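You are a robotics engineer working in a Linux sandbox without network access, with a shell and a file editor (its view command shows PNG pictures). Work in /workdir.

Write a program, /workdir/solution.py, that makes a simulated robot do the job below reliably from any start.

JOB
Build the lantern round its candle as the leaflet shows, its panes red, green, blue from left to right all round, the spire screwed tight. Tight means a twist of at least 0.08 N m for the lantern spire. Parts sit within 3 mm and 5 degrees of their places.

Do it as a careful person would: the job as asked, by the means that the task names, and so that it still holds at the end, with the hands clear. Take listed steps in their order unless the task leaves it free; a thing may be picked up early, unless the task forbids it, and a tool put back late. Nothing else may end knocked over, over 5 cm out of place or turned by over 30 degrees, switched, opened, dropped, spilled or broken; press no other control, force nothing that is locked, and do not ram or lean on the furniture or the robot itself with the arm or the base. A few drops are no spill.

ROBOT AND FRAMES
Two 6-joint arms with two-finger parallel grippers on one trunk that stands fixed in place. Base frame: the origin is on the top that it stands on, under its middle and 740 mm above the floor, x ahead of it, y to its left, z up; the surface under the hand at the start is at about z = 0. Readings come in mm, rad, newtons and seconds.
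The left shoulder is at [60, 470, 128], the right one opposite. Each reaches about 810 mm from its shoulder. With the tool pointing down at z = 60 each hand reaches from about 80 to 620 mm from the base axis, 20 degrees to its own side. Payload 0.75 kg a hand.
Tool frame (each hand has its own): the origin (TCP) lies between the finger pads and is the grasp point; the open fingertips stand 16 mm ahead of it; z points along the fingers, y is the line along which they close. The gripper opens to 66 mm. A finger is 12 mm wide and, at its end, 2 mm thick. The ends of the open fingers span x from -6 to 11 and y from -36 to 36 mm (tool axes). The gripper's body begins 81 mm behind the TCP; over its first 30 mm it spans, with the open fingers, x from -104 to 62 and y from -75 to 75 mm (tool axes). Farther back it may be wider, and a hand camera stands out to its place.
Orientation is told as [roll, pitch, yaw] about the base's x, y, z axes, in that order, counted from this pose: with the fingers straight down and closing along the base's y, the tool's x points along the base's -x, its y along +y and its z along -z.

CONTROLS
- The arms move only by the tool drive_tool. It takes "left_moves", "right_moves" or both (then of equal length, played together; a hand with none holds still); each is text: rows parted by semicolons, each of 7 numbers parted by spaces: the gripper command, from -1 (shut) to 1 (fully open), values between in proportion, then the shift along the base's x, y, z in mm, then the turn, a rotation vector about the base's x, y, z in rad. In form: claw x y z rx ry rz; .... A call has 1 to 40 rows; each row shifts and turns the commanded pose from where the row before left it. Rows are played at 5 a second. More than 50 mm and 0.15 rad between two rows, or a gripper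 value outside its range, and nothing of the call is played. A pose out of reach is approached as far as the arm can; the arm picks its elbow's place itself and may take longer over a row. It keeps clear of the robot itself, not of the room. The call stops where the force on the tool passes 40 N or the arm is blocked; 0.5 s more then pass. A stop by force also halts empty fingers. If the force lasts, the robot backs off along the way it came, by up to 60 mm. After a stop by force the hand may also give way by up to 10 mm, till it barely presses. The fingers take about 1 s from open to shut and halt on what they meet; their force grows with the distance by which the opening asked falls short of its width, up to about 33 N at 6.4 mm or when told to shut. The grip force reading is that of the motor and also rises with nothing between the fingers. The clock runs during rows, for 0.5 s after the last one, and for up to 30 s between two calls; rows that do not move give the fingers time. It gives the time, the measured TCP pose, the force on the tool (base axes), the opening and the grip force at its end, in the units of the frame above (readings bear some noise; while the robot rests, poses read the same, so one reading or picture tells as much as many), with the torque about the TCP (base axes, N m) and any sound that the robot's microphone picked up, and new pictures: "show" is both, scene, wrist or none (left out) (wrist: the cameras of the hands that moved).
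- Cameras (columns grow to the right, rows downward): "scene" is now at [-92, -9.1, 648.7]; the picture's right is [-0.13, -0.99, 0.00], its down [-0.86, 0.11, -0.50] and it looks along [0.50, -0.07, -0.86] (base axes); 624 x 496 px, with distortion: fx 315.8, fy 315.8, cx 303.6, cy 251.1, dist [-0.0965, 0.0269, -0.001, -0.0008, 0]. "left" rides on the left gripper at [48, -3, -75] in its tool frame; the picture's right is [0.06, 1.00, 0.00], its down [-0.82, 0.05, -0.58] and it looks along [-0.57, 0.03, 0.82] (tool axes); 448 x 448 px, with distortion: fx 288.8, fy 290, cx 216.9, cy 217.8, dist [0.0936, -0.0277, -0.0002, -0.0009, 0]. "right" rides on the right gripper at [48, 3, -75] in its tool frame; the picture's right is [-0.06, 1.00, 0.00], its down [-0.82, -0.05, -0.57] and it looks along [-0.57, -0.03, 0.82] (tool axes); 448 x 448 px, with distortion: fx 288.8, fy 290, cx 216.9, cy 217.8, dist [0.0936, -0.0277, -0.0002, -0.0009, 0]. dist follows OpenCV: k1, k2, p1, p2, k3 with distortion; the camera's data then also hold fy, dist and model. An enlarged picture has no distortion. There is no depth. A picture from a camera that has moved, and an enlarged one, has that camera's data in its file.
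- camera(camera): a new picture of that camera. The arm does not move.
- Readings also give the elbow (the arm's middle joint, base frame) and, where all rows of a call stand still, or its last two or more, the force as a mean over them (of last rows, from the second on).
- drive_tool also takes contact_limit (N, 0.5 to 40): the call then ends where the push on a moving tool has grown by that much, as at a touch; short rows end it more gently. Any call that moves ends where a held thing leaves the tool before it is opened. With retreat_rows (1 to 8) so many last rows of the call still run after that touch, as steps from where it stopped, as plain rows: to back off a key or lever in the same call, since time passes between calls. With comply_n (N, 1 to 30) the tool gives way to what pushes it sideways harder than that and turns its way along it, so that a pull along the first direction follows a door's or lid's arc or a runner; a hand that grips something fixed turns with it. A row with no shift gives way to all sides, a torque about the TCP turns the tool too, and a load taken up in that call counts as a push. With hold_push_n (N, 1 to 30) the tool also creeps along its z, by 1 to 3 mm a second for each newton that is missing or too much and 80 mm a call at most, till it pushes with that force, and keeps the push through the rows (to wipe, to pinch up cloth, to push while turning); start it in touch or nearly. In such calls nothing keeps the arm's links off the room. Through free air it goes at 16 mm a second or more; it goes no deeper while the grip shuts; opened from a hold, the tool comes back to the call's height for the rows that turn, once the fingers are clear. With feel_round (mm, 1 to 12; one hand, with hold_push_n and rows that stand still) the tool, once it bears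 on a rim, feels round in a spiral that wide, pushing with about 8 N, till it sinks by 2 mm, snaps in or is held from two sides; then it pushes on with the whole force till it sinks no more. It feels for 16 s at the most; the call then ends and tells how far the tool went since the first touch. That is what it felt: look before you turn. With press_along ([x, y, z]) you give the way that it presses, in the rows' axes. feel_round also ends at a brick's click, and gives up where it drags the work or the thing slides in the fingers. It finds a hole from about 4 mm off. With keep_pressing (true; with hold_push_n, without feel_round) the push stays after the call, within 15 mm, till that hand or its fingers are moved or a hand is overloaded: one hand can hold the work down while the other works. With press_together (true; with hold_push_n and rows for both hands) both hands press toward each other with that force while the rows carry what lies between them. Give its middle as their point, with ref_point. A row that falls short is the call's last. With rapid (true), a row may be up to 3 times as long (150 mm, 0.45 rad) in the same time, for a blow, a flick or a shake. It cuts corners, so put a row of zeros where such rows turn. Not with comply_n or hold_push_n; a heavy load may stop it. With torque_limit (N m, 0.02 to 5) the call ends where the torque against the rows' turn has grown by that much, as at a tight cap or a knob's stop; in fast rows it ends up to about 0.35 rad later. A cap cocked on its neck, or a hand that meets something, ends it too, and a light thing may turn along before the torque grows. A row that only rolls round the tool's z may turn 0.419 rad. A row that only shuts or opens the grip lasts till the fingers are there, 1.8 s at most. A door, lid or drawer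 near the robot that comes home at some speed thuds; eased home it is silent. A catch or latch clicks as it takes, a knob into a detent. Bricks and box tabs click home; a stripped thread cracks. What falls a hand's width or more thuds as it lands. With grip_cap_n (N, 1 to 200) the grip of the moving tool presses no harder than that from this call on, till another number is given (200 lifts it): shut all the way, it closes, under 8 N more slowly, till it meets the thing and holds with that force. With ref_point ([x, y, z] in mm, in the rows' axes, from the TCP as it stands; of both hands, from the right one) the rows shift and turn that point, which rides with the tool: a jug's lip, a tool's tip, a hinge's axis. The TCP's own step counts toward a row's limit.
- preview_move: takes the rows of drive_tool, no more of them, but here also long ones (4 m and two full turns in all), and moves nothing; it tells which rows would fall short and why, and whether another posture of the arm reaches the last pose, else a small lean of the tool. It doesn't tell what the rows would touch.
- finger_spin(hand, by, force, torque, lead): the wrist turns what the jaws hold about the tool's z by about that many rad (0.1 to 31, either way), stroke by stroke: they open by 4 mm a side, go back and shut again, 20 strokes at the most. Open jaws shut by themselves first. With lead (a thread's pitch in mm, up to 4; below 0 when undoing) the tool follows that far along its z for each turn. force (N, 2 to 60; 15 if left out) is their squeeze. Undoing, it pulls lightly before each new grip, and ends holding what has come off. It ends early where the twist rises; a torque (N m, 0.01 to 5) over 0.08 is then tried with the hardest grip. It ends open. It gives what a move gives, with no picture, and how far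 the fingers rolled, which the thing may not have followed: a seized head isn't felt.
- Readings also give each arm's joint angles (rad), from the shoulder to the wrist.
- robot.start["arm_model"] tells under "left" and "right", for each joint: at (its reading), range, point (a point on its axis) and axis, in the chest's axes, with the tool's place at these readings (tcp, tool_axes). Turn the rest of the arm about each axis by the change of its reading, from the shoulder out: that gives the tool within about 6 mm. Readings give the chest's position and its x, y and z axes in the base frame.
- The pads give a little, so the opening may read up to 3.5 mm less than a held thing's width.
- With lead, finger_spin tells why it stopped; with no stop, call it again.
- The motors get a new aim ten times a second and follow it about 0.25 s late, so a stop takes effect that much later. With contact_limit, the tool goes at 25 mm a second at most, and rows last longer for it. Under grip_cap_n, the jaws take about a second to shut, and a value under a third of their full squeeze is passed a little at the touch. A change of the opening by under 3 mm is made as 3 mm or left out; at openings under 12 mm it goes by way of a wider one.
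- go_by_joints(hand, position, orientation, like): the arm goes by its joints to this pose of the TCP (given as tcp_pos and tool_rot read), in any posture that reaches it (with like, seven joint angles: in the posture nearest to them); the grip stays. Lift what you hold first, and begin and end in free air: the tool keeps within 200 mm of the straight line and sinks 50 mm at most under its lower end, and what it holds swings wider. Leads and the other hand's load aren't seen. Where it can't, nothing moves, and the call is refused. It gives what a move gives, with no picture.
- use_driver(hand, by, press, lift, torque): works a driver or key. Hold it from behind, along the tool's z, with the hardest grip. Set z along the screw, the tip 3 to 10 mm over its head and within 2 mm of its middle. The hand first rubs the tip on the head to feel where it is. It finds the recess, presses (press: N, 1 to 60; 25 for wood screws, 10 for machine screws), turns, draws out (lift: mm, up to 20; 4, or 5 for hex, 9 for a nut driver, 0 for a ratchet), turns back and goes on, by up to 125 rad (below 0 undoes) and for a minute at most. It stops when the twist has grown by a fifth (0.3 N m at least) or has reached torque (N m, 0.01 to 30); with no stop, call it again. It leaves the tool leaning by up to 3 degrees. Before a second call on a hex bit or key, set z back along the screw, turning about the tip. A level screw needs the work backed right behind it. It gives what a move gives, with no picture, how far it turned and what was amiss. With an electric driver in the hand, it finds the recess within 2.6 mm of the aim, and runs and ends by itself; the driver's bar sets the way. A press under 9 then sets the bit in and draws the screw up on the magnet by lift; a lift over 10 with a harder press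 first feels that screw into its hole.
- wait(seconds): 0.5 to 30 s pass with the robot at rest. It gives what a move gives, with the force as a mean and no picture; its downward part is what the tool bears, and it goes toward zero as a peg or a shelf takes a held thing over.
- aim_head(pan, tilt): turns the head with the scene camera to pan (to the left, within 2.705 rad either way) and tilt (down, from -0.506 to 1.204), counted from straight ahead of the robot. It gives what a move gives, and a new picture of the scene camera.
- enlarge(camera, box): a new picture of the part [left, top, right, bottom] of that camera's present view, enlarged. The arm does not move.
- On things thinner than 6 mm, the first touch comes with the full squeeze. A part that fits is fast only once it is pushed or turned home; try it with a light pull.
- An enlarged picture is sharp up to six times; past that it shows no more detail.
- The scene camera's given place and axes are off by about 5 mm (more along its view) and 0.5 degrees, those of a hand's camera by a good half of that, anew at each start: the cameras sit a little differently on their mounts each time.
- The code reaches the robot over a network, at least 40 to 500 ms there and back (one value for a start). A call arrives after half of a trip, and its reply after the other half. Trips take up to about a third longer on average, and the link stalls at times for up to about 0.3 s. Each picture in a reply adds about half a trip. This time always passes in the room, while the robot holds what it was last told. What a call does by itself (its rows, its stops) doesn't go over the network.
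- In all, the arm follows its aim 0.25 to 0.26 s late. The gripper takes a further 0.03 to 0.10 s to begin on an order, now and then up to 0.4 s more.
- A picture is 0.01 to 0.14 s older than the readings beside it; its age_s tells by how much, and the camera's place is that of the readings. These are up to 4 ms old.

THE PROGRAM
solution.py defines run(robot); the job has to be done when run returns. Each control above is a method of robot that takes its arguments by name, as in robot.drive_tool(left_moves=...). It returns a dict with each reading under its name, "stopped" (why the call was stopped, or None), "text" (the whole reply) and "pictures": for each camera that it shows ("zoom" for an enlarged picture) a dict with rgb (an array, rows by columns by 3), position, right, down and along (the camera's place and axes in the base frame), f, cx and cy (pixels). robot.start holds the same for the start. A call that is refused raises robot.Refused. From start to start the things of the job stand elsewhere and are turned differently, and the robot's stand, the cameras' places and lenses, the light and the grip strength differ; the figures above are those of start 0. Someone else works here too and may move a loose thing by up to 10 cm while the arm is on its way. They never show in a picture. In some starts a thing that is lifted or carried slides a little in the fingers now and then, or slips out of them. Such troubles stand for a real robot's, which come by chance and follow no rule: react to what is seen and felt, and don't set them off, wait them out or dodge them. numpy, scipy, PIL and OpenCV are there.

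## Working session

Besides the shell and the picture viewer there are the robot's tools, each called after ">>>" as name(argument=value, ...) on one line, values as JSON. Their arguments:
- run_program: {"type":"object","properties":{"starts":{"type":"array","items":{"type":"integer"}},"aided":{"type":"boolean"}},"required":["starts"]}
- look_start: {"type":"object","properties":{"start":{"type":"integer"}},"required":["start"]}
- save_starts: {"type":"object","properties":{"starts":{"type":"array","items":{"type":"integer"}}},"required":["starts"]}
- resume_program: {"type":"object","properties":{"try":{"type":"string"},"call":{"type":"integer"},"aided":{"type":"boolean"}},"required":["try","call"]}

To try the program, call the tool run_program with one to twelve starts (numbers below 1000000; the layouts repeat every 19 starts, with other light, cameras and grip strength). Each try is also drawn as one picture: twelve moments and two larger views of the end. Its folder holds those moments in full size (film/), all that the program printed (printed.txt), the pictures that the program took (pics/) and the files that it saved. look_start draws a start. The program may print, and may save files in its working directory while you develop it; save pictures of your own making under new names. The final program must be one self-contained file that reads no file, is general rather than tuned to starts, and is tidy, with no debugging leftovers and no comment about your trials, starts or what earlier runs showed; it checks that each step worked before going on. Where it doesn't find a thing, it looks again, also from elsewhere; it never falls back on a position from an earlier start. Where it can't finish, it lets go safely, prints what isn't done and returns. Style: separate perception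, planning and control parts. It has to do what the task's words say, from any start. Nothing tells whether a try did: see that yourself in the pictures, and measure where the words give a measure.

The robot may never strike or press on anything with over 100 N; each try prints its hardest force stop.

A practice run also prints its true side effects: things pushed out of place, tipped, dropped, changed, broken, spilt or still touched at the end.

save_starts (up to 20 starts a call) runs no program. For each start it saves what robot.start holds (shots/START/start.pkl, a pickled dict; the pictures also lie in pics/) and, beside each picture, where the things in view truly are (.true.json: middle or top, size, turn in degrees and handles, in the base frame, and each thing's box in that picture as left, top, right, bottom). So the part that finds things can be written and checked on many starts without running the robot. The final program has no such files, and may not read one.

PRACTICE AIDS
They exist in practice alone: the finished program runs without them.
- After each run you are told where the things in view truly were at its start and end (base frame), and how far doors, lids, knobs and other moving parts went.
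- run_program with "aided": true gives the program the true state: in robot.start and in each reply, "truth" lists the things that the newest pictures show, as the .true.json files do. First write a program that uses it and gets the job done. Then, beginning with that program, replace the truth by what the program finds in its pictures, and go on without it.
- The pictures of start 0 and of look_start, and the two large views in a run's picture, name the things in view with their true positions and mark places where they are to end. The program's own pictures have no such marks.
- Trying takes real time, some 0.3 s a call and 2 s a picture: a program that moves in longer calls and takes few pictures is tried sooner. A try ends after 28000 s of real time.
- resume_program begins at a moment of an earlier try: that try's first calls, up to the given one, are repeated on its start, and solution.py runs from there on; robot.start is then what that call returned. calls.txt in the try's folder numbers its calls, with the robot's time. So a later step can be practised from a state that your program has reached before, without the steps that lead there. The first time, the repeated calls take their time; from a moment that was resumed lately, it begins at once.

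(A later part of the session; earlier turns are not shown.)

```bash
cd /workdir; ls; wc -l src/*.py
```

```text
__pycache__
dev.py
devhooks.py
ed.py
exp.py
id5.pkl
lab.py
lags.py
layouts.py
lg.py
m_fing.py
m_foot.py
m_more.py
m_peg.py
m_rack.py
m_rest.py
mos.py
ov.py
pics
rec.py
replay.py
runs
shots
sim.py
solution.py
src
src_033
start0
stub.py
t1.py
t10.py
t11.py
t12.py
t13.py
t14.py
t15.py
t16.py
t17.py
t18.py
t19.py
t2.py
t20.py
t21.py
t22.py
t23.py
t24.py
t25.py
t26.py
t27.py
t28.py
t29.py
t3.py
t30.py
t31.py
t4.py
t5.py
t6.py
t7.py
t8.py
t9.py
tp.py
view
xp.py
    91 src/a_geometry.py
   133 src/b_shape.py
   171 src/c_parts.py
   234 src/d_fit.py
   153 src/e_world.py
   121 src/f_survey.py
    76 src/g_kin.py
   258 src/h_arm.py
    43 src/i_calibration.py
   141 src/j_planner.py
   192 src/k_grasps.py
   287 src/l_skills.py
   283 src/m_job.py
  2183 total
```

```bash
cd /workdir; cat src/m_job.py
```

```text
from l_skills import *
# =============================================================================
# The job
# =============================================================================

HEAD_VIEWS = [(0.0, 1.0), (0.5, 1.1), (-0.5, 1.1)]
THREAD_PITCH, TIGHT, TIGHTENING = 1.0, 0.1, 0.14
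STROKE_START, STROKE, STROKE_OPENING = -1.5, 3.0, 40.0
TRIES = 5


class Job(Skills):
    def steps(self):
        """The leaflet's steps in their order."""
        world = self.world
        yield "find the parts", self.survey
        yield "bring the foot within reach of both hands", self.prepare_site
        yield "set the candle in its cup", self.fit_candle
        for k in range(6):
            yield f"set post {k + 1} in its socket", lambda count=k + 1: self.fit_post(count)
        for k in range(6):
            yield f"slide in pane {k + 1} ({PANE_COLOURS[k % 3]})", lambda index=k: self.fit_pane(index)
        yield "put the roof on", self.fit_roof
        yield "screw the spire tight", self.fit_spire
        yield "centre the roof", self.centre_roof

    def run(self):
        steps = list(self.steps())
        for done, (name, step) in enumerate(steps):
            log("==", name)  # dev
            if not self.attempt(step):
                print("Not done:", "; ".join(name for name, _ in steps[done:]))
                break
            checkpoint(self, str(done))  # dev
        else:
            print("The lantern is built.")
        for arm in self.arms:
            self.park(arm)

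    def attempt(self, step):
        trouble = None
        for _ in range(TRIES):
            try:
                if trouble:
                    self.recover(trouble)
                step()
                return True
            except Trouble as error:
                print(f"Trouble: {error}.")
                log("TROUBLE", error)  # dev
                trouble = error
        return False

    # ---- finding things

    def survey(self):
        world = self.world
        for arm in self.arms:
            self.park(arm)
        self.head.aim(*HEAD_VIEWS[0])
        for thing in (world.leaflet, world.pane_rack, world.foot, world.post_rack, world.roof, world.spire, world.candle):
            if not thing.known:
                self.find(thing)
        sort_panes(self.head.look(apply(world.pane_rack.pose, world.assembly(world.pane_rack).corners), 10), world)

    def find(self, thing):
        """Searches the table for a thing, with the head turned this way and that."""
        thing.holder = thing.local = None
        for k, angles in enumerate(HEAD_VIEWS):
            if k:
                self.head.aim(*angles)
            where = search(self.head.look, self.world, thing)
            if where is not None:
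                log("found", thing.name, apply(where, thing.centre), lean(where) / DEG)  # dev
                return thing.put(thing.settled(where))
        raise Lost(thing)

    def recover(self, trouble):
        lost = getattr(trouble, "thing", None)
        for arm in self.arms:
            for part in self.world.load_of(arm):
                if not self.holds(arm, part):
                    lost = part
                    part.holder = part.local = None
            if not self.world.load_of(arm):
                arm.open_to(max(arm.width + 8, 20), grip_cap_n=200)
            if self.world.leaflet.known:
                self.withdraw(arm)
        if lost is not None:
            if lost.holder in (self.world.post_rack, self.world.pane_rack):
                lost = lost.holder
            for arm in self.arms:
                self.park(arm)
            self.head.aim(*HEAD_VIEWS[0])
            self.find(lost)

    # ---- moving loose parts

    def lay_out(self, part, receiver, seats, depth, keep_out):
        """Lays a lying part so that the receiving arm can take it at a slant and stand it in one of the seats."""
        arm = self.nearest(part.middle)
        spots = plan_spots(self.world, part, [(arm, 520), (receiver, 520)], keep_out)
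        place, _, _ = plan_transfer(self.planner(receiver, [part]), part, lying_places(part, spots), seats, depth,
                                    lying_grips(part, SLANTED))
        if place is None:
            raise Trouble(f"there is no room to turn the {part.name}")
        self.ready(arm)
        log("lay out", place[:3, 3])  # dev
        self.take(arm, part, [place], grips=lambda: lying_grips(part, SQUARE))
        self.lift(arm, part)
        self.put_down(arm, part, [place])

    def stand(self, part, receiver, keep_out=()):
        """Stands a part where the receiving arm can take it: in its rack, or else on a free spot."""
        world, rack = self.world, self.world.rack_of(part)
        arm = part.holder if part.holder in self.arms else self.nearest((rack or part).middle)
        depth = depth_in(part, rack) if rack else 0.0
        grips = lambda: lying_grips(part, SLANTED) if part.lying else None
        for laid_out in (False, True):
            self.ready(arm)
            if rack:
                free = sorted(world.free(rack, RACK_PLACES[part.name]),
                              key=lambda place: np.linalg.norm(apply(rack.pose, place[:3, 3]) - receiver.chain.shoulder))
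                turns = np.arange(0, 360, 180 if part.name == "pane" else 30) * DEG
                seats = [place @ turn(EZ, angle) for place in free[:3 if arm is receiver else 1] for angle in turns]
                places = [rack.pose @ seat for seat in seats]
            else:
                reaches = [(arm, 590 if part.lying else 500), (receiver, 490)]
                places = standing_places(part, plan_spots(world, part, reaches, keep_out))
            if part.holder is arm or laid_out or not part.lying:
                break
            if plan_grasp(self.planner(arm, [part]), part, places, depth, grips()) is not None:
                break
            self.lay_out(part, arm, places, depth, keep_out)
        if part.holder is not arm:
            self.take(arm, part, places, depth, grips)
            self.lift(arm, part)
        if rack:
            self.insert(arm, part, rack, seats)
        else:
            self.put_down(arm, part, places)

    def can_fit(self, arm, part, base, seats):
        places = [base.pose @ seat for seat in seats]
        return plan_grasp(self.planner(arm, [part]), part, places, depth_in(part, base)) is not None

    def fetch(self, arm, part, base, seats):
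        """Gets the part into this hand, held so as to suit one of the seats."""
        if part.holder is arm:
            return
        self.ready(arm)
        if part.holder in self.arms or part.lying or not self.can_fit(arm, part, base, seats):
            self.stand(part, arm)
            self.ready(arm)
        self.take(arm, part, [base.pose @ seat for seat in seats], depth_in(part, base))
        self.lift(arm, part)

    def fit(self, arm, part, base, seat):
        self.fetch(arm, part, base, part.likes(seat))
        self.insert(arm, part, base, part.likes(seat))

    # ---- the steps

    def prepare_site(self):
        world, foot = self.world, self.world.foot
        site = plan_site(world, *self.arms, [world.candle, world.spire])
        log("site", site[:3, 3], "foot", foot.middle)  # dev
        room = building_room(foot, site)
        for part in (world.candle, world.spire):
            to_way = way_gap(part.middle[None], foot.middle, site[:3, 3])
            if part.holder or to_way < 115 or np.linalg.norm((part.middle - site[:3, 3])[:2]) < 135 and part is world.spire:
                self.stand(part, self.nearest(site[:3, 3] if part is world.spire else part.middle), [room])
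        for _ in range(3):
            if np.linalg.norm((foot.middle - site[:3, 3])[:2]) < 15:
                break
            arm = self.nearest(foot.middle, site[:3, 3])
            self.ready(arm)
            self.slide_foot(arm, site)

    def fit_candle(self):
        candle, foot = self.world.candle, self.world.foot
        if candle.holder is not foot:
            self.fit(candle.holder or self.nearest(candle.middle), candle, foot, CUP)

    def fit_post(self, count):
        world, arm = self.world, self.arms[0]
        loose = [post for post in world.posts if post.holder is not world.foot]
        if len(loose) > 6 - count:
            seat = max(world.free(world.foot, SOCKETS), key=lambda seat: np.linalg.norm(apply(world.foot.pose, seat[:3, 3]) - arm.chain.shoulder))
            post = min(loose, key=lambda post: (post.holder is world.post_rack, np.linalg.norm(post.middle - world.foot.middle)))
            self.fit(arm, post, world.foot, seat)

    def fit_pane(self, index):
        world, seat = self.world, SLOTS[index]
        loose = [pane for pane in world.panes if pane.holder is not world.foot]
        if len(loose) > 5 - index:
            panes = sorted((pane for pane in loose if pane.colour == PANE_COLOURS[index % 3]),
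                           key=lambda pane: (pane.holder is world.pane_rack, pane.middle[1]))
            self.fit(*self.choose_pane(panes, seat), world.foot, seat)

    def choose_pane(self, panes, seat):
        """The arm and the pane for a slot. The left arm helps out where the right one cannot reach."""
        left, right = self.arms
        if panes[0].holder is not self.world.pane_rack:
            return panes[0].holder or right, panes[0]
        for arm, pane in [(right, pane) for pane in panes] + [(left, pane) for pane in panes]:
            self.ready(arm)
            if self.can_fit(arm, pane, self.world.foot, pane.likes(seat)):
                return arm, pane
        return left, panes[-1]

    def fit_roof(self):
        roof, foot = self.world.roof, self.world.foot
        if roof.holder is not foot:
            self.fit(self.arms[1], roof, foot, ROOF_SEAT)

    def fit_spire(self):
        spire, roof = self.world.spire, self.world.roof
        arm = self.nearest(roof.middle)
        if spire.holder is not roof:
            self.fetch(arm, spire, roof, spire.likes(SPIRE_SEAT))
            seats = sorted(spire.likes(SPIRE_SEAT), key=lambda seat: abs(
                arm.joints_for(self.tool_for(spire, roof, seat, 0.0))[5] * arm.chain.roll_sense - STROKE_START))
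            self.enter(arm, spire, roof, seats[:2], self.caught)
            arm.roll(STROKE, torque_limit=TIGHT)
            spire.put(spire.pose, roof)
        for _ in range(16):
            gap = self.regrip_spire(arm)
            if gap < 0.8:
                break
            arm.open_to(0, grip_cap_n=8)
            through = arm.roll(STROKE, torque_limit=TIGHT)
            log("  stroke", gap, arm.width, arm.reading("wrist_torque"))  # dev
            if not through and gap < 2:
                self.regrip_spire(arm)
                break
        for _ in range(8):
            twist = arm.spin_tight(TIGHTENING, THREAD_PITCH)
            if self.regrip_spire(arm) < 1.2 and twist >= TIGHT:
                break
        else:
            raise Trouble("the spire does not get tight")
        arm.move(shift(z=45) @ arm.pose)

    def regrip_spire(self, arm):
        """Opens the fingers and sets them round the spire for the next stroke. Gives the gap under it."""
        spire, roof = self.world.spire, self.world.roof
        arm.open_to(STROKE_OPENING, grip_cap_n=200)
        arm.roll(STROKE_START - arm.q[5] * arm.chain.roll_sense)
        self.observe(arm, roof, 5, 5)
        self.observe(arm, spire, 5)
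        place = apply(spire.pose, (0, 0, 20.5))
        goal = pose(place, turn_between(arm.pose[:3, 2], -EZ) @ arm.pose[:3, :3])
        log("  regrip", difference(arm.pose, goal) * DD, "spire", self.offset(spire, roof, SPIRE_SEAT))  # dev
        if np.abs(difference(goal, arm.pose) * SWAY).max() > 1.8:
            arm.move(goal, fastest=6, slowest=2)
        return self.offset(spire, roof, SPIRE_SEAT)[2]

    def centre_roof(self):
        """Screwing turns and shifts the roof within its play; it is lifted by the spire and set straight."""
        world, roof, spire = self.world, self.world.roof, self.world.spire
        arm = self.nearest(roof.middle)
        for _ in range(4):
            self.go(arm, plan_view(self.planner(arm), world.foot.middle + 90 * EZ, 270, 50, 0))
            self.observe(arm, world.foot)
            self.observe(arm, roof, 6, 5)
            seat = min(roof.likes(ROOF_SEAT), key=lambda seat: np.linalg.norm(difference(seat, roof.local)[3:]))
            error = difference(roof.local, seat)
            log("roof error", error * DD)  # dev
            if np.linalg.norm(error[:2]) < 2.4 and abs(error[2]) < 3 and np.linalg.norm(error[3:]) < 4.2 * DEG:
                return
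            grasp = plan_grasp(self.planner(arm, [spire]), spire, [spire.pose])
            arm.claw = claw_for(opening_for(spire, grasp))
            self.go(arm, spire.pose @ backed_off(spire, grasp, 15))
            world.foot.put(self.sight(arm, roof, 6, 0) @ inverse(roof.local))
            self.close_on(arm, spire, grasp)
            roof.put(self.sight(arm, roof, 5, 0), arm)
            for height in (3.0, -0.5):
                self.lower(arm, roof, world.foot, seat, height, 2)
            arm.open_to(STROKE_OPENING)
            roof.put(roof.pose, world.foot)
            arm.move(shift(z=45) @ arm.pose)
        raise Trouble("the roof does not sit straight")
```

```bash
cd /workdir; cat src/l_skills.py src/k_grasps.py
```

```text
from k_grasps import *
from i_calibration import *
from devhooks import *  # dev
# =============================================================================
# Control: looking, taking and setting down
# =============================================================================

CALIBRATION_VIEWS = [(0, 0), (25, 90), (25, -90), (20, 155)]
NEAR_BY = spread((10, 10, 1.5), (0.015, 0.015, 0.2))


class Lost(Trouble):
    """A thing is not where it was thought to be."""

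    def __init__(self, thing):
        super().__init__(f"the {thing.name} is not where it was")
        self.thing = thing


class Skills:
    def __init__(self, robot):
        self.link = Link(robot)
        self.world = World()
        self.head = Head(self.link)
        self.arms = [Arm(self.link, side) for side in ("left", "right")]
        self.calibrated = []

    def other(self, arm):
        return self.arms[arm is self.arms[0]]

    def nearest(self, *points):
        return min(self.arms, key=lambda arm: np.linalg.norm(np.array(points) - arm.chain.shoulder, axis=1).max())

    def planner(self, arm, ignore=()):
        return Planner(self.world, arm, self.other(arm), ignore)

    def go(self, arm, tool):
        if tool is None:
            raise Trouble(f"the {arm.side} arm has no posture for this")
        arm.swing(self.planner(arm).route(arm.joints_for(tool)))

    def park(self, arm):
        """Draws the arm in and turns it out of the way."""
        tool = pose(arm.chain.shoulder + (200, 0, 170), FINGERS_DOWN)
        if np.linalg.norm(arm.pose[:3, 3] - tool[:3, 3]) < 40:
            return
        if self.world.leaflet.known:
            self.go(arm, tool)
        else:
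            parked = arm.joints_for(tool)
            arm.swing([np.r_[arm.q[0], parked[1:]], parked])

    def withdraw(self, arm):
        """Draws the hand and its load straight up, out from among the things."""
        planner, rise = self.planner(arm), 0.0
        for height in np.arange(0.0, 160.0, 15.0):
            strain, q = planner.posture(shift(z=height) @ arm.pose)
            if strain < np.inf:
                rise = height
                if planner.gap(q, hand_boxes(arm.width), planner.load) > 5:
                    break
        if rise:
            self.hoist(arm, rise)

    def ready(self, arm):
        """Clears the other arm away and makes sure that this one is calibrated."""
        self.park(self.other(arm))
        if arm not in self.calibrated:
            self.calibrate(arm)
            self.calibrated.append(arm)

    def calibrate(self, arm):
        """Finds the errors of the joint readings and of the camera's place from several views of the foot."""
        foot, shots = self.world.foot, []
        surveyed = foot.pose
        arm.open_to(FULL_OPENING)
        for tilt, roll in CALIBRATION_VIEWS:
            self.go(arm, plan_view(self.planner(arm), foot.middle, 260, tilt, roll, least_gap=45))
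            if not shots:
                close = arm.look(apply(arm.pose, gripper_shape(arm.width).points), 8)
                close.place(CAMERA_MOUNTS[arm.side])
                arm.mount = camera_mount(close, arm.width)
            shots.append((arm.q, arm.look()))
            sightings = sight_foot(arm, self.world, shots, 45 / len(shots) ** 0.7)
            supports = [support for _, _, support in sightings]
            log("  calibration", np.array(supports))  # dev
            if max(supports) < 0.4:
                break
            arm.offsets, where, misfit = joint_offsets(arm, sightings, surveyed)
            foot.put(where)
        if min(supports) < SURE or misfit > 2.5:
            arm.offsets = np.zeros(6)
            raise Lost(foot)
        log("calibrated", arm.side, arm.offsets * 1000, "misfit", misfit)  # dev

    def sight(self, arm, thing, reach, turned):
        """Looks at a thing from where the hand is and gives its pose."""
        shape = self.world.assembly(thing)
        view = arm.look(apply(thing.pose, shape.corners), reach)
        found = find_near(view, self.world, thing, [arm.fingers()], reach, turned, NEAR_BY)
        show(view, shape, found, thing.name, thing.pose)  # dev
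        if found.support < SURE:
            raise Lost(thing)
        return found.pose

    def observe(self, arm, thing, reach=12.0, turned=0):
        thing.put(self.sight(arm, thing, reach, turned), thing.holder)

    def spot(self, arm, part):
        """Looks at a part that is to be taken. A pane stands edge-on to the hand, so its rack is looked at."""
        if part.holder is self.world.pane_rack:
            return self.observe(arm, part.holder, 20, 5)
        where = self.sight(arm, part, 20, 10)
        if part.holder is not None:
            part.holder.put(pose((where - part.pose)[:3, 3] * (1, 1, 0)) @ part.holder.pose)
        part.put(where, part.holder)

    def take(self, arm, part, seats, depth=0.0, grips=None):
        """Grips the part in a way that suits one of the seats."""
        for looks in range(5):
            grasp = plan_grasp(self.planner(arm, [part]), part, seats, depth, grips and grips())
            if grasp is None:
                raise Trouble(f"the {arm.side} arm has no grasp for the {part.name}")
            hover = part.pose @ backed_off(part, grasp, STANDOFF)
            if looks and np.abs(difference(hover, arm.pose) * (1, 1, 1, 30, 30, 30)).max() < 14:
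                break
            arm.claw = claw_for(opening_for(part, grasp))
            self.go(arm, hover)
            self.spot(arm, part)
        self.close_on(arm, part, grasp)
        part.put(arm.pose @ inverse(grasp), arm)
        self.check_hold(arm, part)

    def close_on(self, arm, part, grasp):
        near = part.pose @ backed_off(part, grasp, 10)
        arm.arrive(np.vstack([arm.line(near, slowest=6), arm.line(part.pose @ grasp, fastest=15, start=near)]))
        log("at", part.name, difference(arm.pose, part.pose @ grasp) * DD, "tilt", 180 - lean(arm.pose) / DEG)  # dev
        arm.open_to(0)
        log("width", arm.width)  # dev

    def holds(self, arm, part):
        return abs(arm.width - grip_width(part, inverse(part.local))) < 3.5 and arm.width > 0.8

    def check_hold(self, arm, part):
        if not self.holds(arm, part):
            raise Lost(part)

    def check_grip(self, arm, part):
        """Looks at the held part and notes how it lies in the fingers."""
        self.check_hold(arm, part)
        for stray in (1, 3):
            view = arm.look(apply(part.pose, part.shape.corners), 14 * stray)
            found = find_in_hand(view, part, arm, self.world.screens(part), stray)
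            show(view, part.shape, found, "held " + part.name, part.pose)  # dev
            if found.support > CERTAIN:
                break
        if found.support < SURE:
            raise Trouble(f"the {part.name} cannot be made out in the hand")
        part.put(found.pose, arm)
        if part.name == "pane":
            part.colour = pane_colour(view, part)

    def lift(self, arm, part):
        arm.move(shift(z=HANDLING[part.name].rack_depth + CARRY) @ arm.pose, fastest=12, slowest=4)
        self.check_hold(arm, part)

    def let_go(self, arm, part, holder=None):
        """Opens the fingers and draws them back from the part."""
        grasp = inverse(part.local)
        part.put(part.pose, holder)
        arm.open_to(opening_for(part, grasp) - 4)
        arm.move(part.pose @ backed_off(part, grasp, HOVER), fastest=20, slowest=5)

    def slide_foot(self, arm, site):
        foot = self.world.foot
        self.take(arm, foot, [site], grips=lambda: pushing_grips(foot, site))
        goal = site @ inverse(foot.local)
        start = shift(z=7) @ arm.pose
        goal[2, 3] = start[2, 3]
        arm.follow(np.vstack([arm.line(start), arm.line(goal, fastest=10, start=start)]), free=False)
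        log("dragged", difference(arm.pose, goal) * DD, arm.reading("force"), arm.width)  # dev
        self.let_go(arm, foot)
        foot.put(foot.settled(foot.pose))
        self.observe(arm, foot, 15, 25)

    def put_down(self, arm, part, places):
        """Sets the held part on the table in one of these poses."""
        k = plan_seat(self.planner(arm), part, places, 0.0)
        if k is None:
            raise Trouble(f"the {part.name} cannot be put down as it is held")
        self.go(arm, shift(z=CARRY) @ places[k] @ inverse(part.local))
        self.check_grip(arm, part)
        sunk = apply(places[k], part.shape.corners)[:, 2].min() + 1.0
        arm.follow(arm.line(shift(z=-sunk) @ places[k] @ inverse(part.local), part.local[:3, 3], 6, 2), free=False)
        log("  down", difference(part.pose, places[k]) * DD, arm.reading("force"))  # dev
        self.let_go(arm, part)
        part.put(part.settled(part.pose))
        self.observe(arm, part, 12, 10)

    def align(self, arm, part, base, seats):
        """Holds the part well over the seat that suits the hold, and looks at both. Gives that seat."""
        depth = depth_in(part, base)
        k = plan_seat(self.planner(arm), part, [base.pose @ seat for seat in seats], depth)
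        if k is None:
            raise Trouble(f"the {part.name} cannot be set in as it is held")
        over = arm.joints_for(self.tool_for(part, base, seats[k], depth + HOVER))
        arm.swing(self.planner(arm).route(over + (0, -0.07 if part.name == "spire" else -0.055, 0, 0, 0, 0)))
        self.check_grip(arm, part)
        if part.name != "roof":
            self.observe(arm, base)
        return seats[k]

    def tool_for(self, part, base, seat, height):
        return base.pose @ shift(z=height) @ seat @ inverse(part.local)

    def offset(self, part, base, seat):
        """Where the part's origin is, seen from its seat."""
        return (inverse(base.pose @ seat) @ part.pose)[:3, 3]

    def lower(self, arm, part, base, seat, height, pace):
        """Lowers the held part towards that height over its seat. Gives the height that it got to."""
        arm.follow(arm.line(self.tool_for(part, base, seat, height), part.local[:3, 3], pace, 2), free=False)
        log("  lower", height, self.offset(part, base, seat), arm.reading("force"))  # dev
        return self.offset(part, base, seat)[2]

    def centre_over(self, arm, part, base, seat):
        """Steers the held part over the seat's mouth till the readings show it near enough to the middle."""
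        lead = np.zeros(3)
        for k, height in enumerate((9, 7, 5, 7, 5, 4)):
            goal = self.tool_for(part, base, seat @ pose(lead), depth_in(part, base) + height)
            arm.move(goal, point=part.local[:3, 3], fastest=8, slowest=2)
            aside = self.offset(part, base, seat) * (1, 1, 0)
            log("  over", self.offset(part, base, seat))  # dev
            if np.linalg.norm(aside) < HANDLING[part.name].aim:
                return seat @ pose(aside / 2)
            lead = np.clip(lead - 0.5 * aside * (k > 0), -1.2, 1.2)
        return seat

    def enter(self, arm, part, base, seats, entered):
        """Brings the held part into the mouth of one of the seats, as entered() tells. Gives that seat."""
        depth = depth_in(part, base)
        for _ in range(8):
            seat = self.align(arm, part, base, seats)
            self.lower(arm, part, base, self.centre_over(arm, part, base, seat), depth - 7, 3)
            if entered(arm, part, base, seat):
                return seat
            self.hoist(arm, depth + HOVER - self.offset(part, base, seat)[2])
        raise Trouble(f"the {part.name} does not go in")

    def hoist(self, arm, height):
        arm.follow(arm.line(shift(z=height) @ arm.pose, fastest=8, slowest=2), free=False)

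    def sunk_in(self, arm, part, base, seat):
        """Whether the hand got low enough, and the part did not merely slide in the fingers."""
        depth = depth_in(part, base)
        if self.offset(part, base, seat)[2] > depth - 3.5:
            return False
        self.check_grip(arm, part)
        offset = self.offset(part, base, seat)
        log("  seen", offset)  # dev
        return offset[2] < depth - 3 and np.linalg.norm(offset[:2]) < 3

    def caught(self, arm, part, base, seat):
        """Whether the thread has caught: the base then follows a light lift."""
        before, start = self.sight(arm, base, 5, 0), arm.q
        lifted = arm.lift_by_shoulder(2.5)
        followed = (self.sight(arm, base, 7, 0) - before)[2, 3] > 0.4 * lifted > 0.5
        log("  lifted", lifted, "followed", followed)  # dev
        if followed:
            arm.follow(np.linspace(arm.q, start, 4)[1:], free=False)
        return followed

    def insert(self, arm, part, base, seats):
        """Sets the held part into one of the seats; it slides the last of the way where the hand has no room."""
        seat = self.enter(arm, part, base, seats, self.sunk_in)
        planner, hand = self.planner(arm), hand_boxes(arm.width, opening_for(part, inverse(part.local)) - 4)
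        for height in np.arange(-1.0, 0.35 * depth_in(part, base), 2.0):
            if planner.gap(arm.joints_for(self.tool_for(part, base, seat, height)), hand) > 2:
                break
        if self.lower(arm, part, base, seat, height, 8) > height + 4:
            raise Trouble(f"the {part.name} sticks")
        self.let_go(arm, part, base)
        part.local = seat
        misplaced = difference(self.sight(arm, part, 4.0, 0), part.pose)[:3]
        log("  seated", misplaced)  # dev
        if np.abs(misplaced).max() > 5:
            raise Lost(part)
from j_planner import *
# =============================================================================
# Planning: grasps, viewpoints and the building site
# =============================================================================

STANDOFF, HOVER = 35.0, 12.0
CARRY = HOVER + SLIDE + 2


def grip(height, azimuth, tilt, pad=PAD):
    """The tool's pose in a part's frame: the pads meet its axis at that height, from above at no tilt."""
    return shift(z=height) @ turn(EZ, azimuth) @ turn(EY, -tilt) @ pose(axes=FINGERS_DOWN) @ pose(-pad)


class Handling:
    """How an upright part is gripped, how deep it sits in its rack and in its seat, and how well to aim it."""

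    def __init__(self, width, play, heights, azimuths, tilts, rack_depth, seat_depth, aim=1.0, pad=PAD):
        self.width, self.play = width, play
        self.rack_depth, self.seat_depth, self.aim = rack_depth, seat_depth, aim
        self.grips = [(0.4 * rank + (tilt / 18) ** 2 + 0.2 * (tilt < 0), grip(height, azimuth, tilt * DEG, pad))
                      for rank, height in enumerate(heights) for tilt in tilts
                      for azimuth in np.arange(azimuths) * 2 * np.pi / azimuths]


HANDLING = {
    "foot": Handling(29.0, 10, [27], 36, [0, 12, 24], 0, 0),
    "candle": Handling(22.0, 12, [44], 12, [0, 12, 24, 36], 0, 17),
    "post": Handling(15.8, 9, [79], 24, [0, 10, 20, 30], 16, PEG_LENGTH),
    "pane": Handling(3.0, 10, [50, 60, 38], 2, [0, 8, 16, 24, 32, -8, -16], 18, POST_TOP - FOOT_TOP),
    "roof": Handling(26.0, 12, [61.5], 12, [0, 12, 24, 36], 0, 9),
    "spire": Handling(28.0, 8, [12.5], 12, [0], 0, STUD_TOP - KNOB_TOP, aim=0.7, pad=PAD * EZ),
}
LYING_HEIGHTS = {"candle": 44, "post": 80, "pane": 62, "spire": 10.5}
SLANTED, SQUARE = (55, 48, 42, 62), (90, 105, 75, 120, 60)


def grip_width(part, grasp):
    """How wide the part is between the fingers; a pane may be held by its faces or by its edges."""
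    return PANE_WIDTH if part.name == "pane" and abs(grasp[0, 1]) > 0.7 else HANDLING[part.name].width


def opening_for(part, grasp):
    return min(FULL_OPENING, grip_width(part, grasp) + 2 * HANDLING[part.name].play)


def depth_in(part, base):
    handling = HANDLING[part.name]
    return handling.rack_depth if base.name.endswith("rack") else handling.seat_depth


def backed_off(part, grasp, gap):
    """The grasp drawn back along the fingers till their tips are that far from the part."""
    return grasp @ shift(z=min(0.0, apply(inverse(grasp), part.shape.corners)[:, 2].min()) - FINGERTIP - gap)


def plan_transfer(planner, part, starts, seats, depth, grips):
    """The best start and grasp for taking a part and setting it that deep into one of the seats; and their cost."""
    above, lifted = shift(z=depth + HOVER), shift(z=HANDLING[part.name].rack_depth + CARRY)
    width, opening = grip_width(part, grips[0][1]), opening_for(part, grips[0][1])
    options = []
    for cost, grasp in grips:
        back = backed_off(part, grasp, STANDOFF)
        takings = [(start, [start @ back, start @ grasp, lifted @ start @ grasp]) for start in starts]
        takings = [(start, tools) for start, tools in takings if all(planner.posture(tool)[0] < np.inf for tool in tools)]
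        if takings and box_gap(apply(inverse(grasp), part.shape.skin), 0, hand_boxes(opening)) > 1:
            settings = [[above @ seat @ grasp, shift(z=0.3 * depth) @ seat @ grasp] for seat in seats]
            options += [(cost, tools + setting, (start, grasp)) for start, tools in takings for setting in settings]
    best, cost = planner.choose(options, hand_boxes(width, opening))
    return (*(best or (None, None)), cost)


def plan_grasp(planner, part, seats, depth=0.0, grips=None):
    """The best grasp for taking a part from where it is, or None."""
    return plan_transfer(planner, part, [part.pose], seats, depth, grips or HANDLING[part.name].grips)[1]


def pushing_grips(part, goal):
    """The grips in which one finger pushes the part to its goal."""
    way = unit((inverse(part.pose) @ goal)[:3, 3])
    return [(cost + 20 * (1 - abs(way @ grasp[:3, 1])), grasp) for cost, grasp in HANDLING[part.name].grips]


def underside(part):
    """The turn about a lying part's axis that takes its x axis to the side on which it lies."""
    angle = heading(-part.pose[2, :3])
    return turn(EZ, np.copysign(np.pi / 2, angle) if part.name == "pane" else angle)


def lying_grips(part, slants):
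    """The grips on a lying part in which the fingers make these angles with its axis.

    On a thin part they are drawn back till the fingertips reach just to its underside.
    """
    floor = apply(inverse(underside(part)), part.shape.corners)[:, 0].max()
    grips = []
    for rank, slant in enumerate(slants):
        for azimuth, sign in ((0, 1), (np.pi, -1)):
            grasp = grip(LYING_HEIGHTS[part.name], azimuth, sign * slant * DEG)
            beyond = apply(grasp, FINGER_END)[:, 0].max() - floor
            grips.append((0.3 * rank, underside(part) @ shift(x=-max(0.0, beyond)) @ grasp))
    return grips


def standing_places(part, spots):
    """Upright poses at the spots. A part that was lying is set on its rim, from where it rocks upright."""
    places = [upright((*spot, 0), yaw) for spot in spots for yaw in np.arange(12) * np.pi / 6]
    if part.holder is not None or not part.lying:
        return places
    rim = shift(x=0.7 * part.shape.bounds[1, 0])
    return [place @ rim @ turn(EY, 10 * DEG) @ inverse(underside(part) @ rim) for place in places]


def lying_places(part, spots):
    """Poses at the spots in which a lying part is level, with the same side down."""
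    level = turn(EY, np.pi / 2) @ inverse(underside(part)) @ pose(-part.centre)
    return [part.settled(upright((*spot, 0), yaw) @ level) for spot in spots for yaw in np.arange(12) * np.pi / 6]


def plan_spots(world, part, reaches, keep_out=()):
    """Free places on the table, the best first; reaches tells how far each arm gets with ease."""
    points = np.vstack([STAND.skin, *keep_out] + [apply(t.pose, t.shape.skin) for t in world.known([part])])
    points = points[points[:, 2] < 200]
    grid = np.array([(x, y) for x in range(80, 441, 15) for y in range(-330, 331, 15)], float)
    rooms = np.array([(np.linalg.norm(points[:, :2] - spot, axis=1) - 0.2 * points[:, 2]).min() for spot in grid])
    costs = (np.maximum(0, 70 - rooms) / 15) ** 2 + np.linalg.norm(grid - part.middle[:2], axis=1) / 300
    for arm, easy in reaches:
        reach = np.linalg.norm(grid - arm.chain.shoulder[:2], axis=1)
        costs += (np.maximum(0, reach - easy) / 30) ** 2 + (np.maximum(0, 260 - reach) / 30) ** 2
    costs[rooms < part.centre[2] + 15] = np.inf
    spots = []
    for k in np.argsort(costs):
        if costs[k] < costs.min() + 3 and all(np.linalg.norm(grid[k] - spot) > 40 for spot in spots):
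            spots.append(grid[k])
            if len(spots) == 3:
                break
    return spots


def plan_seat(planner, part, seats, depth):
    """Which of the seats suits the part as it is held; the earlier ones are preferred."""
    grasp = inverse(part.local)
    options = [(0.1 * k, [shift(z=height) @ seat @ grasp for height in (depth + HOVER, 0.3 * depth)], k)
               for k, seat in enumerate(seats)]
    return planner.choose(options, hand_boxes(planner.arm.width, planner.arm.width + 8), least_gap=0.0)[0]


def plan_view(planner, target, distance, tilt=0.0, roll=None, least_gap=TRAVEL_GAP):
    """A tool pose from which the camera sees the target clear of the fingers; tilt and roll are wishes."""
    arm = planner.arm
    azimuth = heading(target - arm.chain.shoulder)
    rolls = np.arange(-150, 180, 30) if roll is None else roll + np.array([0, -20, 20, -40, 40])
    options = []
    for more in (0, 10, 20, 30, 45):
        for rolled in rolls:
            for scale in (1.0, 0.85, 1.2):
                axes = (turn(EZ, azimuth) @ turn(EY, -(tilt + more) * DEG) @ turn(EZ, rolled * DEG))[:3, :3] @ FINGERS_DOWN
                sight = arm.mount[:3, 3] + scale * distance * np.array([-0.26, 0, 0.966])
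                tool = pose(target - axes @ sight, axes)
                cost = (more / 15) ** 2 + 5 * abs(scale - 1) + (0 if roll is None else ((rolled - roll) / 15) ** 2)
                options.append((cost, [tool], tool))
    return planner.choose(options, hand_boxes(arm.width), least_gap, planner.load)[0]


def plan_site(world, post_arm, pane_arm, movable):
    """Where to slide the foot so that both arms can work on it."""
    here = world.foot.pose[:2, 3]
    points = np.vstack([STAND.skin] + [apply(t.pose, t.shape.skin) for t in world.known([world.foot, *movable])])
    points = points[points[:, 2] < 40, :2]
    room = min(100.0, np.linalg.norm(points - here, axis=1).min() - 1)

    def cost(site):
        posts, panes = (np.linalg.norm(site - arm.chain.shoulder[:2]) for arm in (post_arm, pane_arm))
        return (max(0.0, panes - 460) / 10) ** 2 + (max(0.0, posts - 505) / 14) ** 2 + np.linalg.norm(site - here) / 40

    sites = [here] + [np.array([x, y], float) for x in range(165, 330, 5) for y in range(-120, 120, 5)]
    site = next(site for site in sorted(sites, key=cost) if way_gap(points, here, site) >= room)
    return shift(*(site - here)) @ world.foot.pose


def building_room(foot, site):
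    """Points round the foot's way to its site and round the lantern that will stand there."""
    ring = polar(FOOT.bounds[1, 0], np.arange(24) * np.pi / 12)
    way = [ring + place for place in np.linspace(foot.pose[:3, 3], site[:3, 3], 8)]
    return np.vstack([*way, ring + site[:3, 3] + POST_TOP * EZ])


def way_gap(points, start, end):
    """The least distance of points on the table from a straight way."""
    way, offsets = (end - start)[:2], points[:, :2] - start[:2]
    along = np.clip(offsets @ way / (way @ way + 1e-9), 0, 1)
    return np.linalg.norm(offsets - along[:, None] * way, axis=1).min()
```

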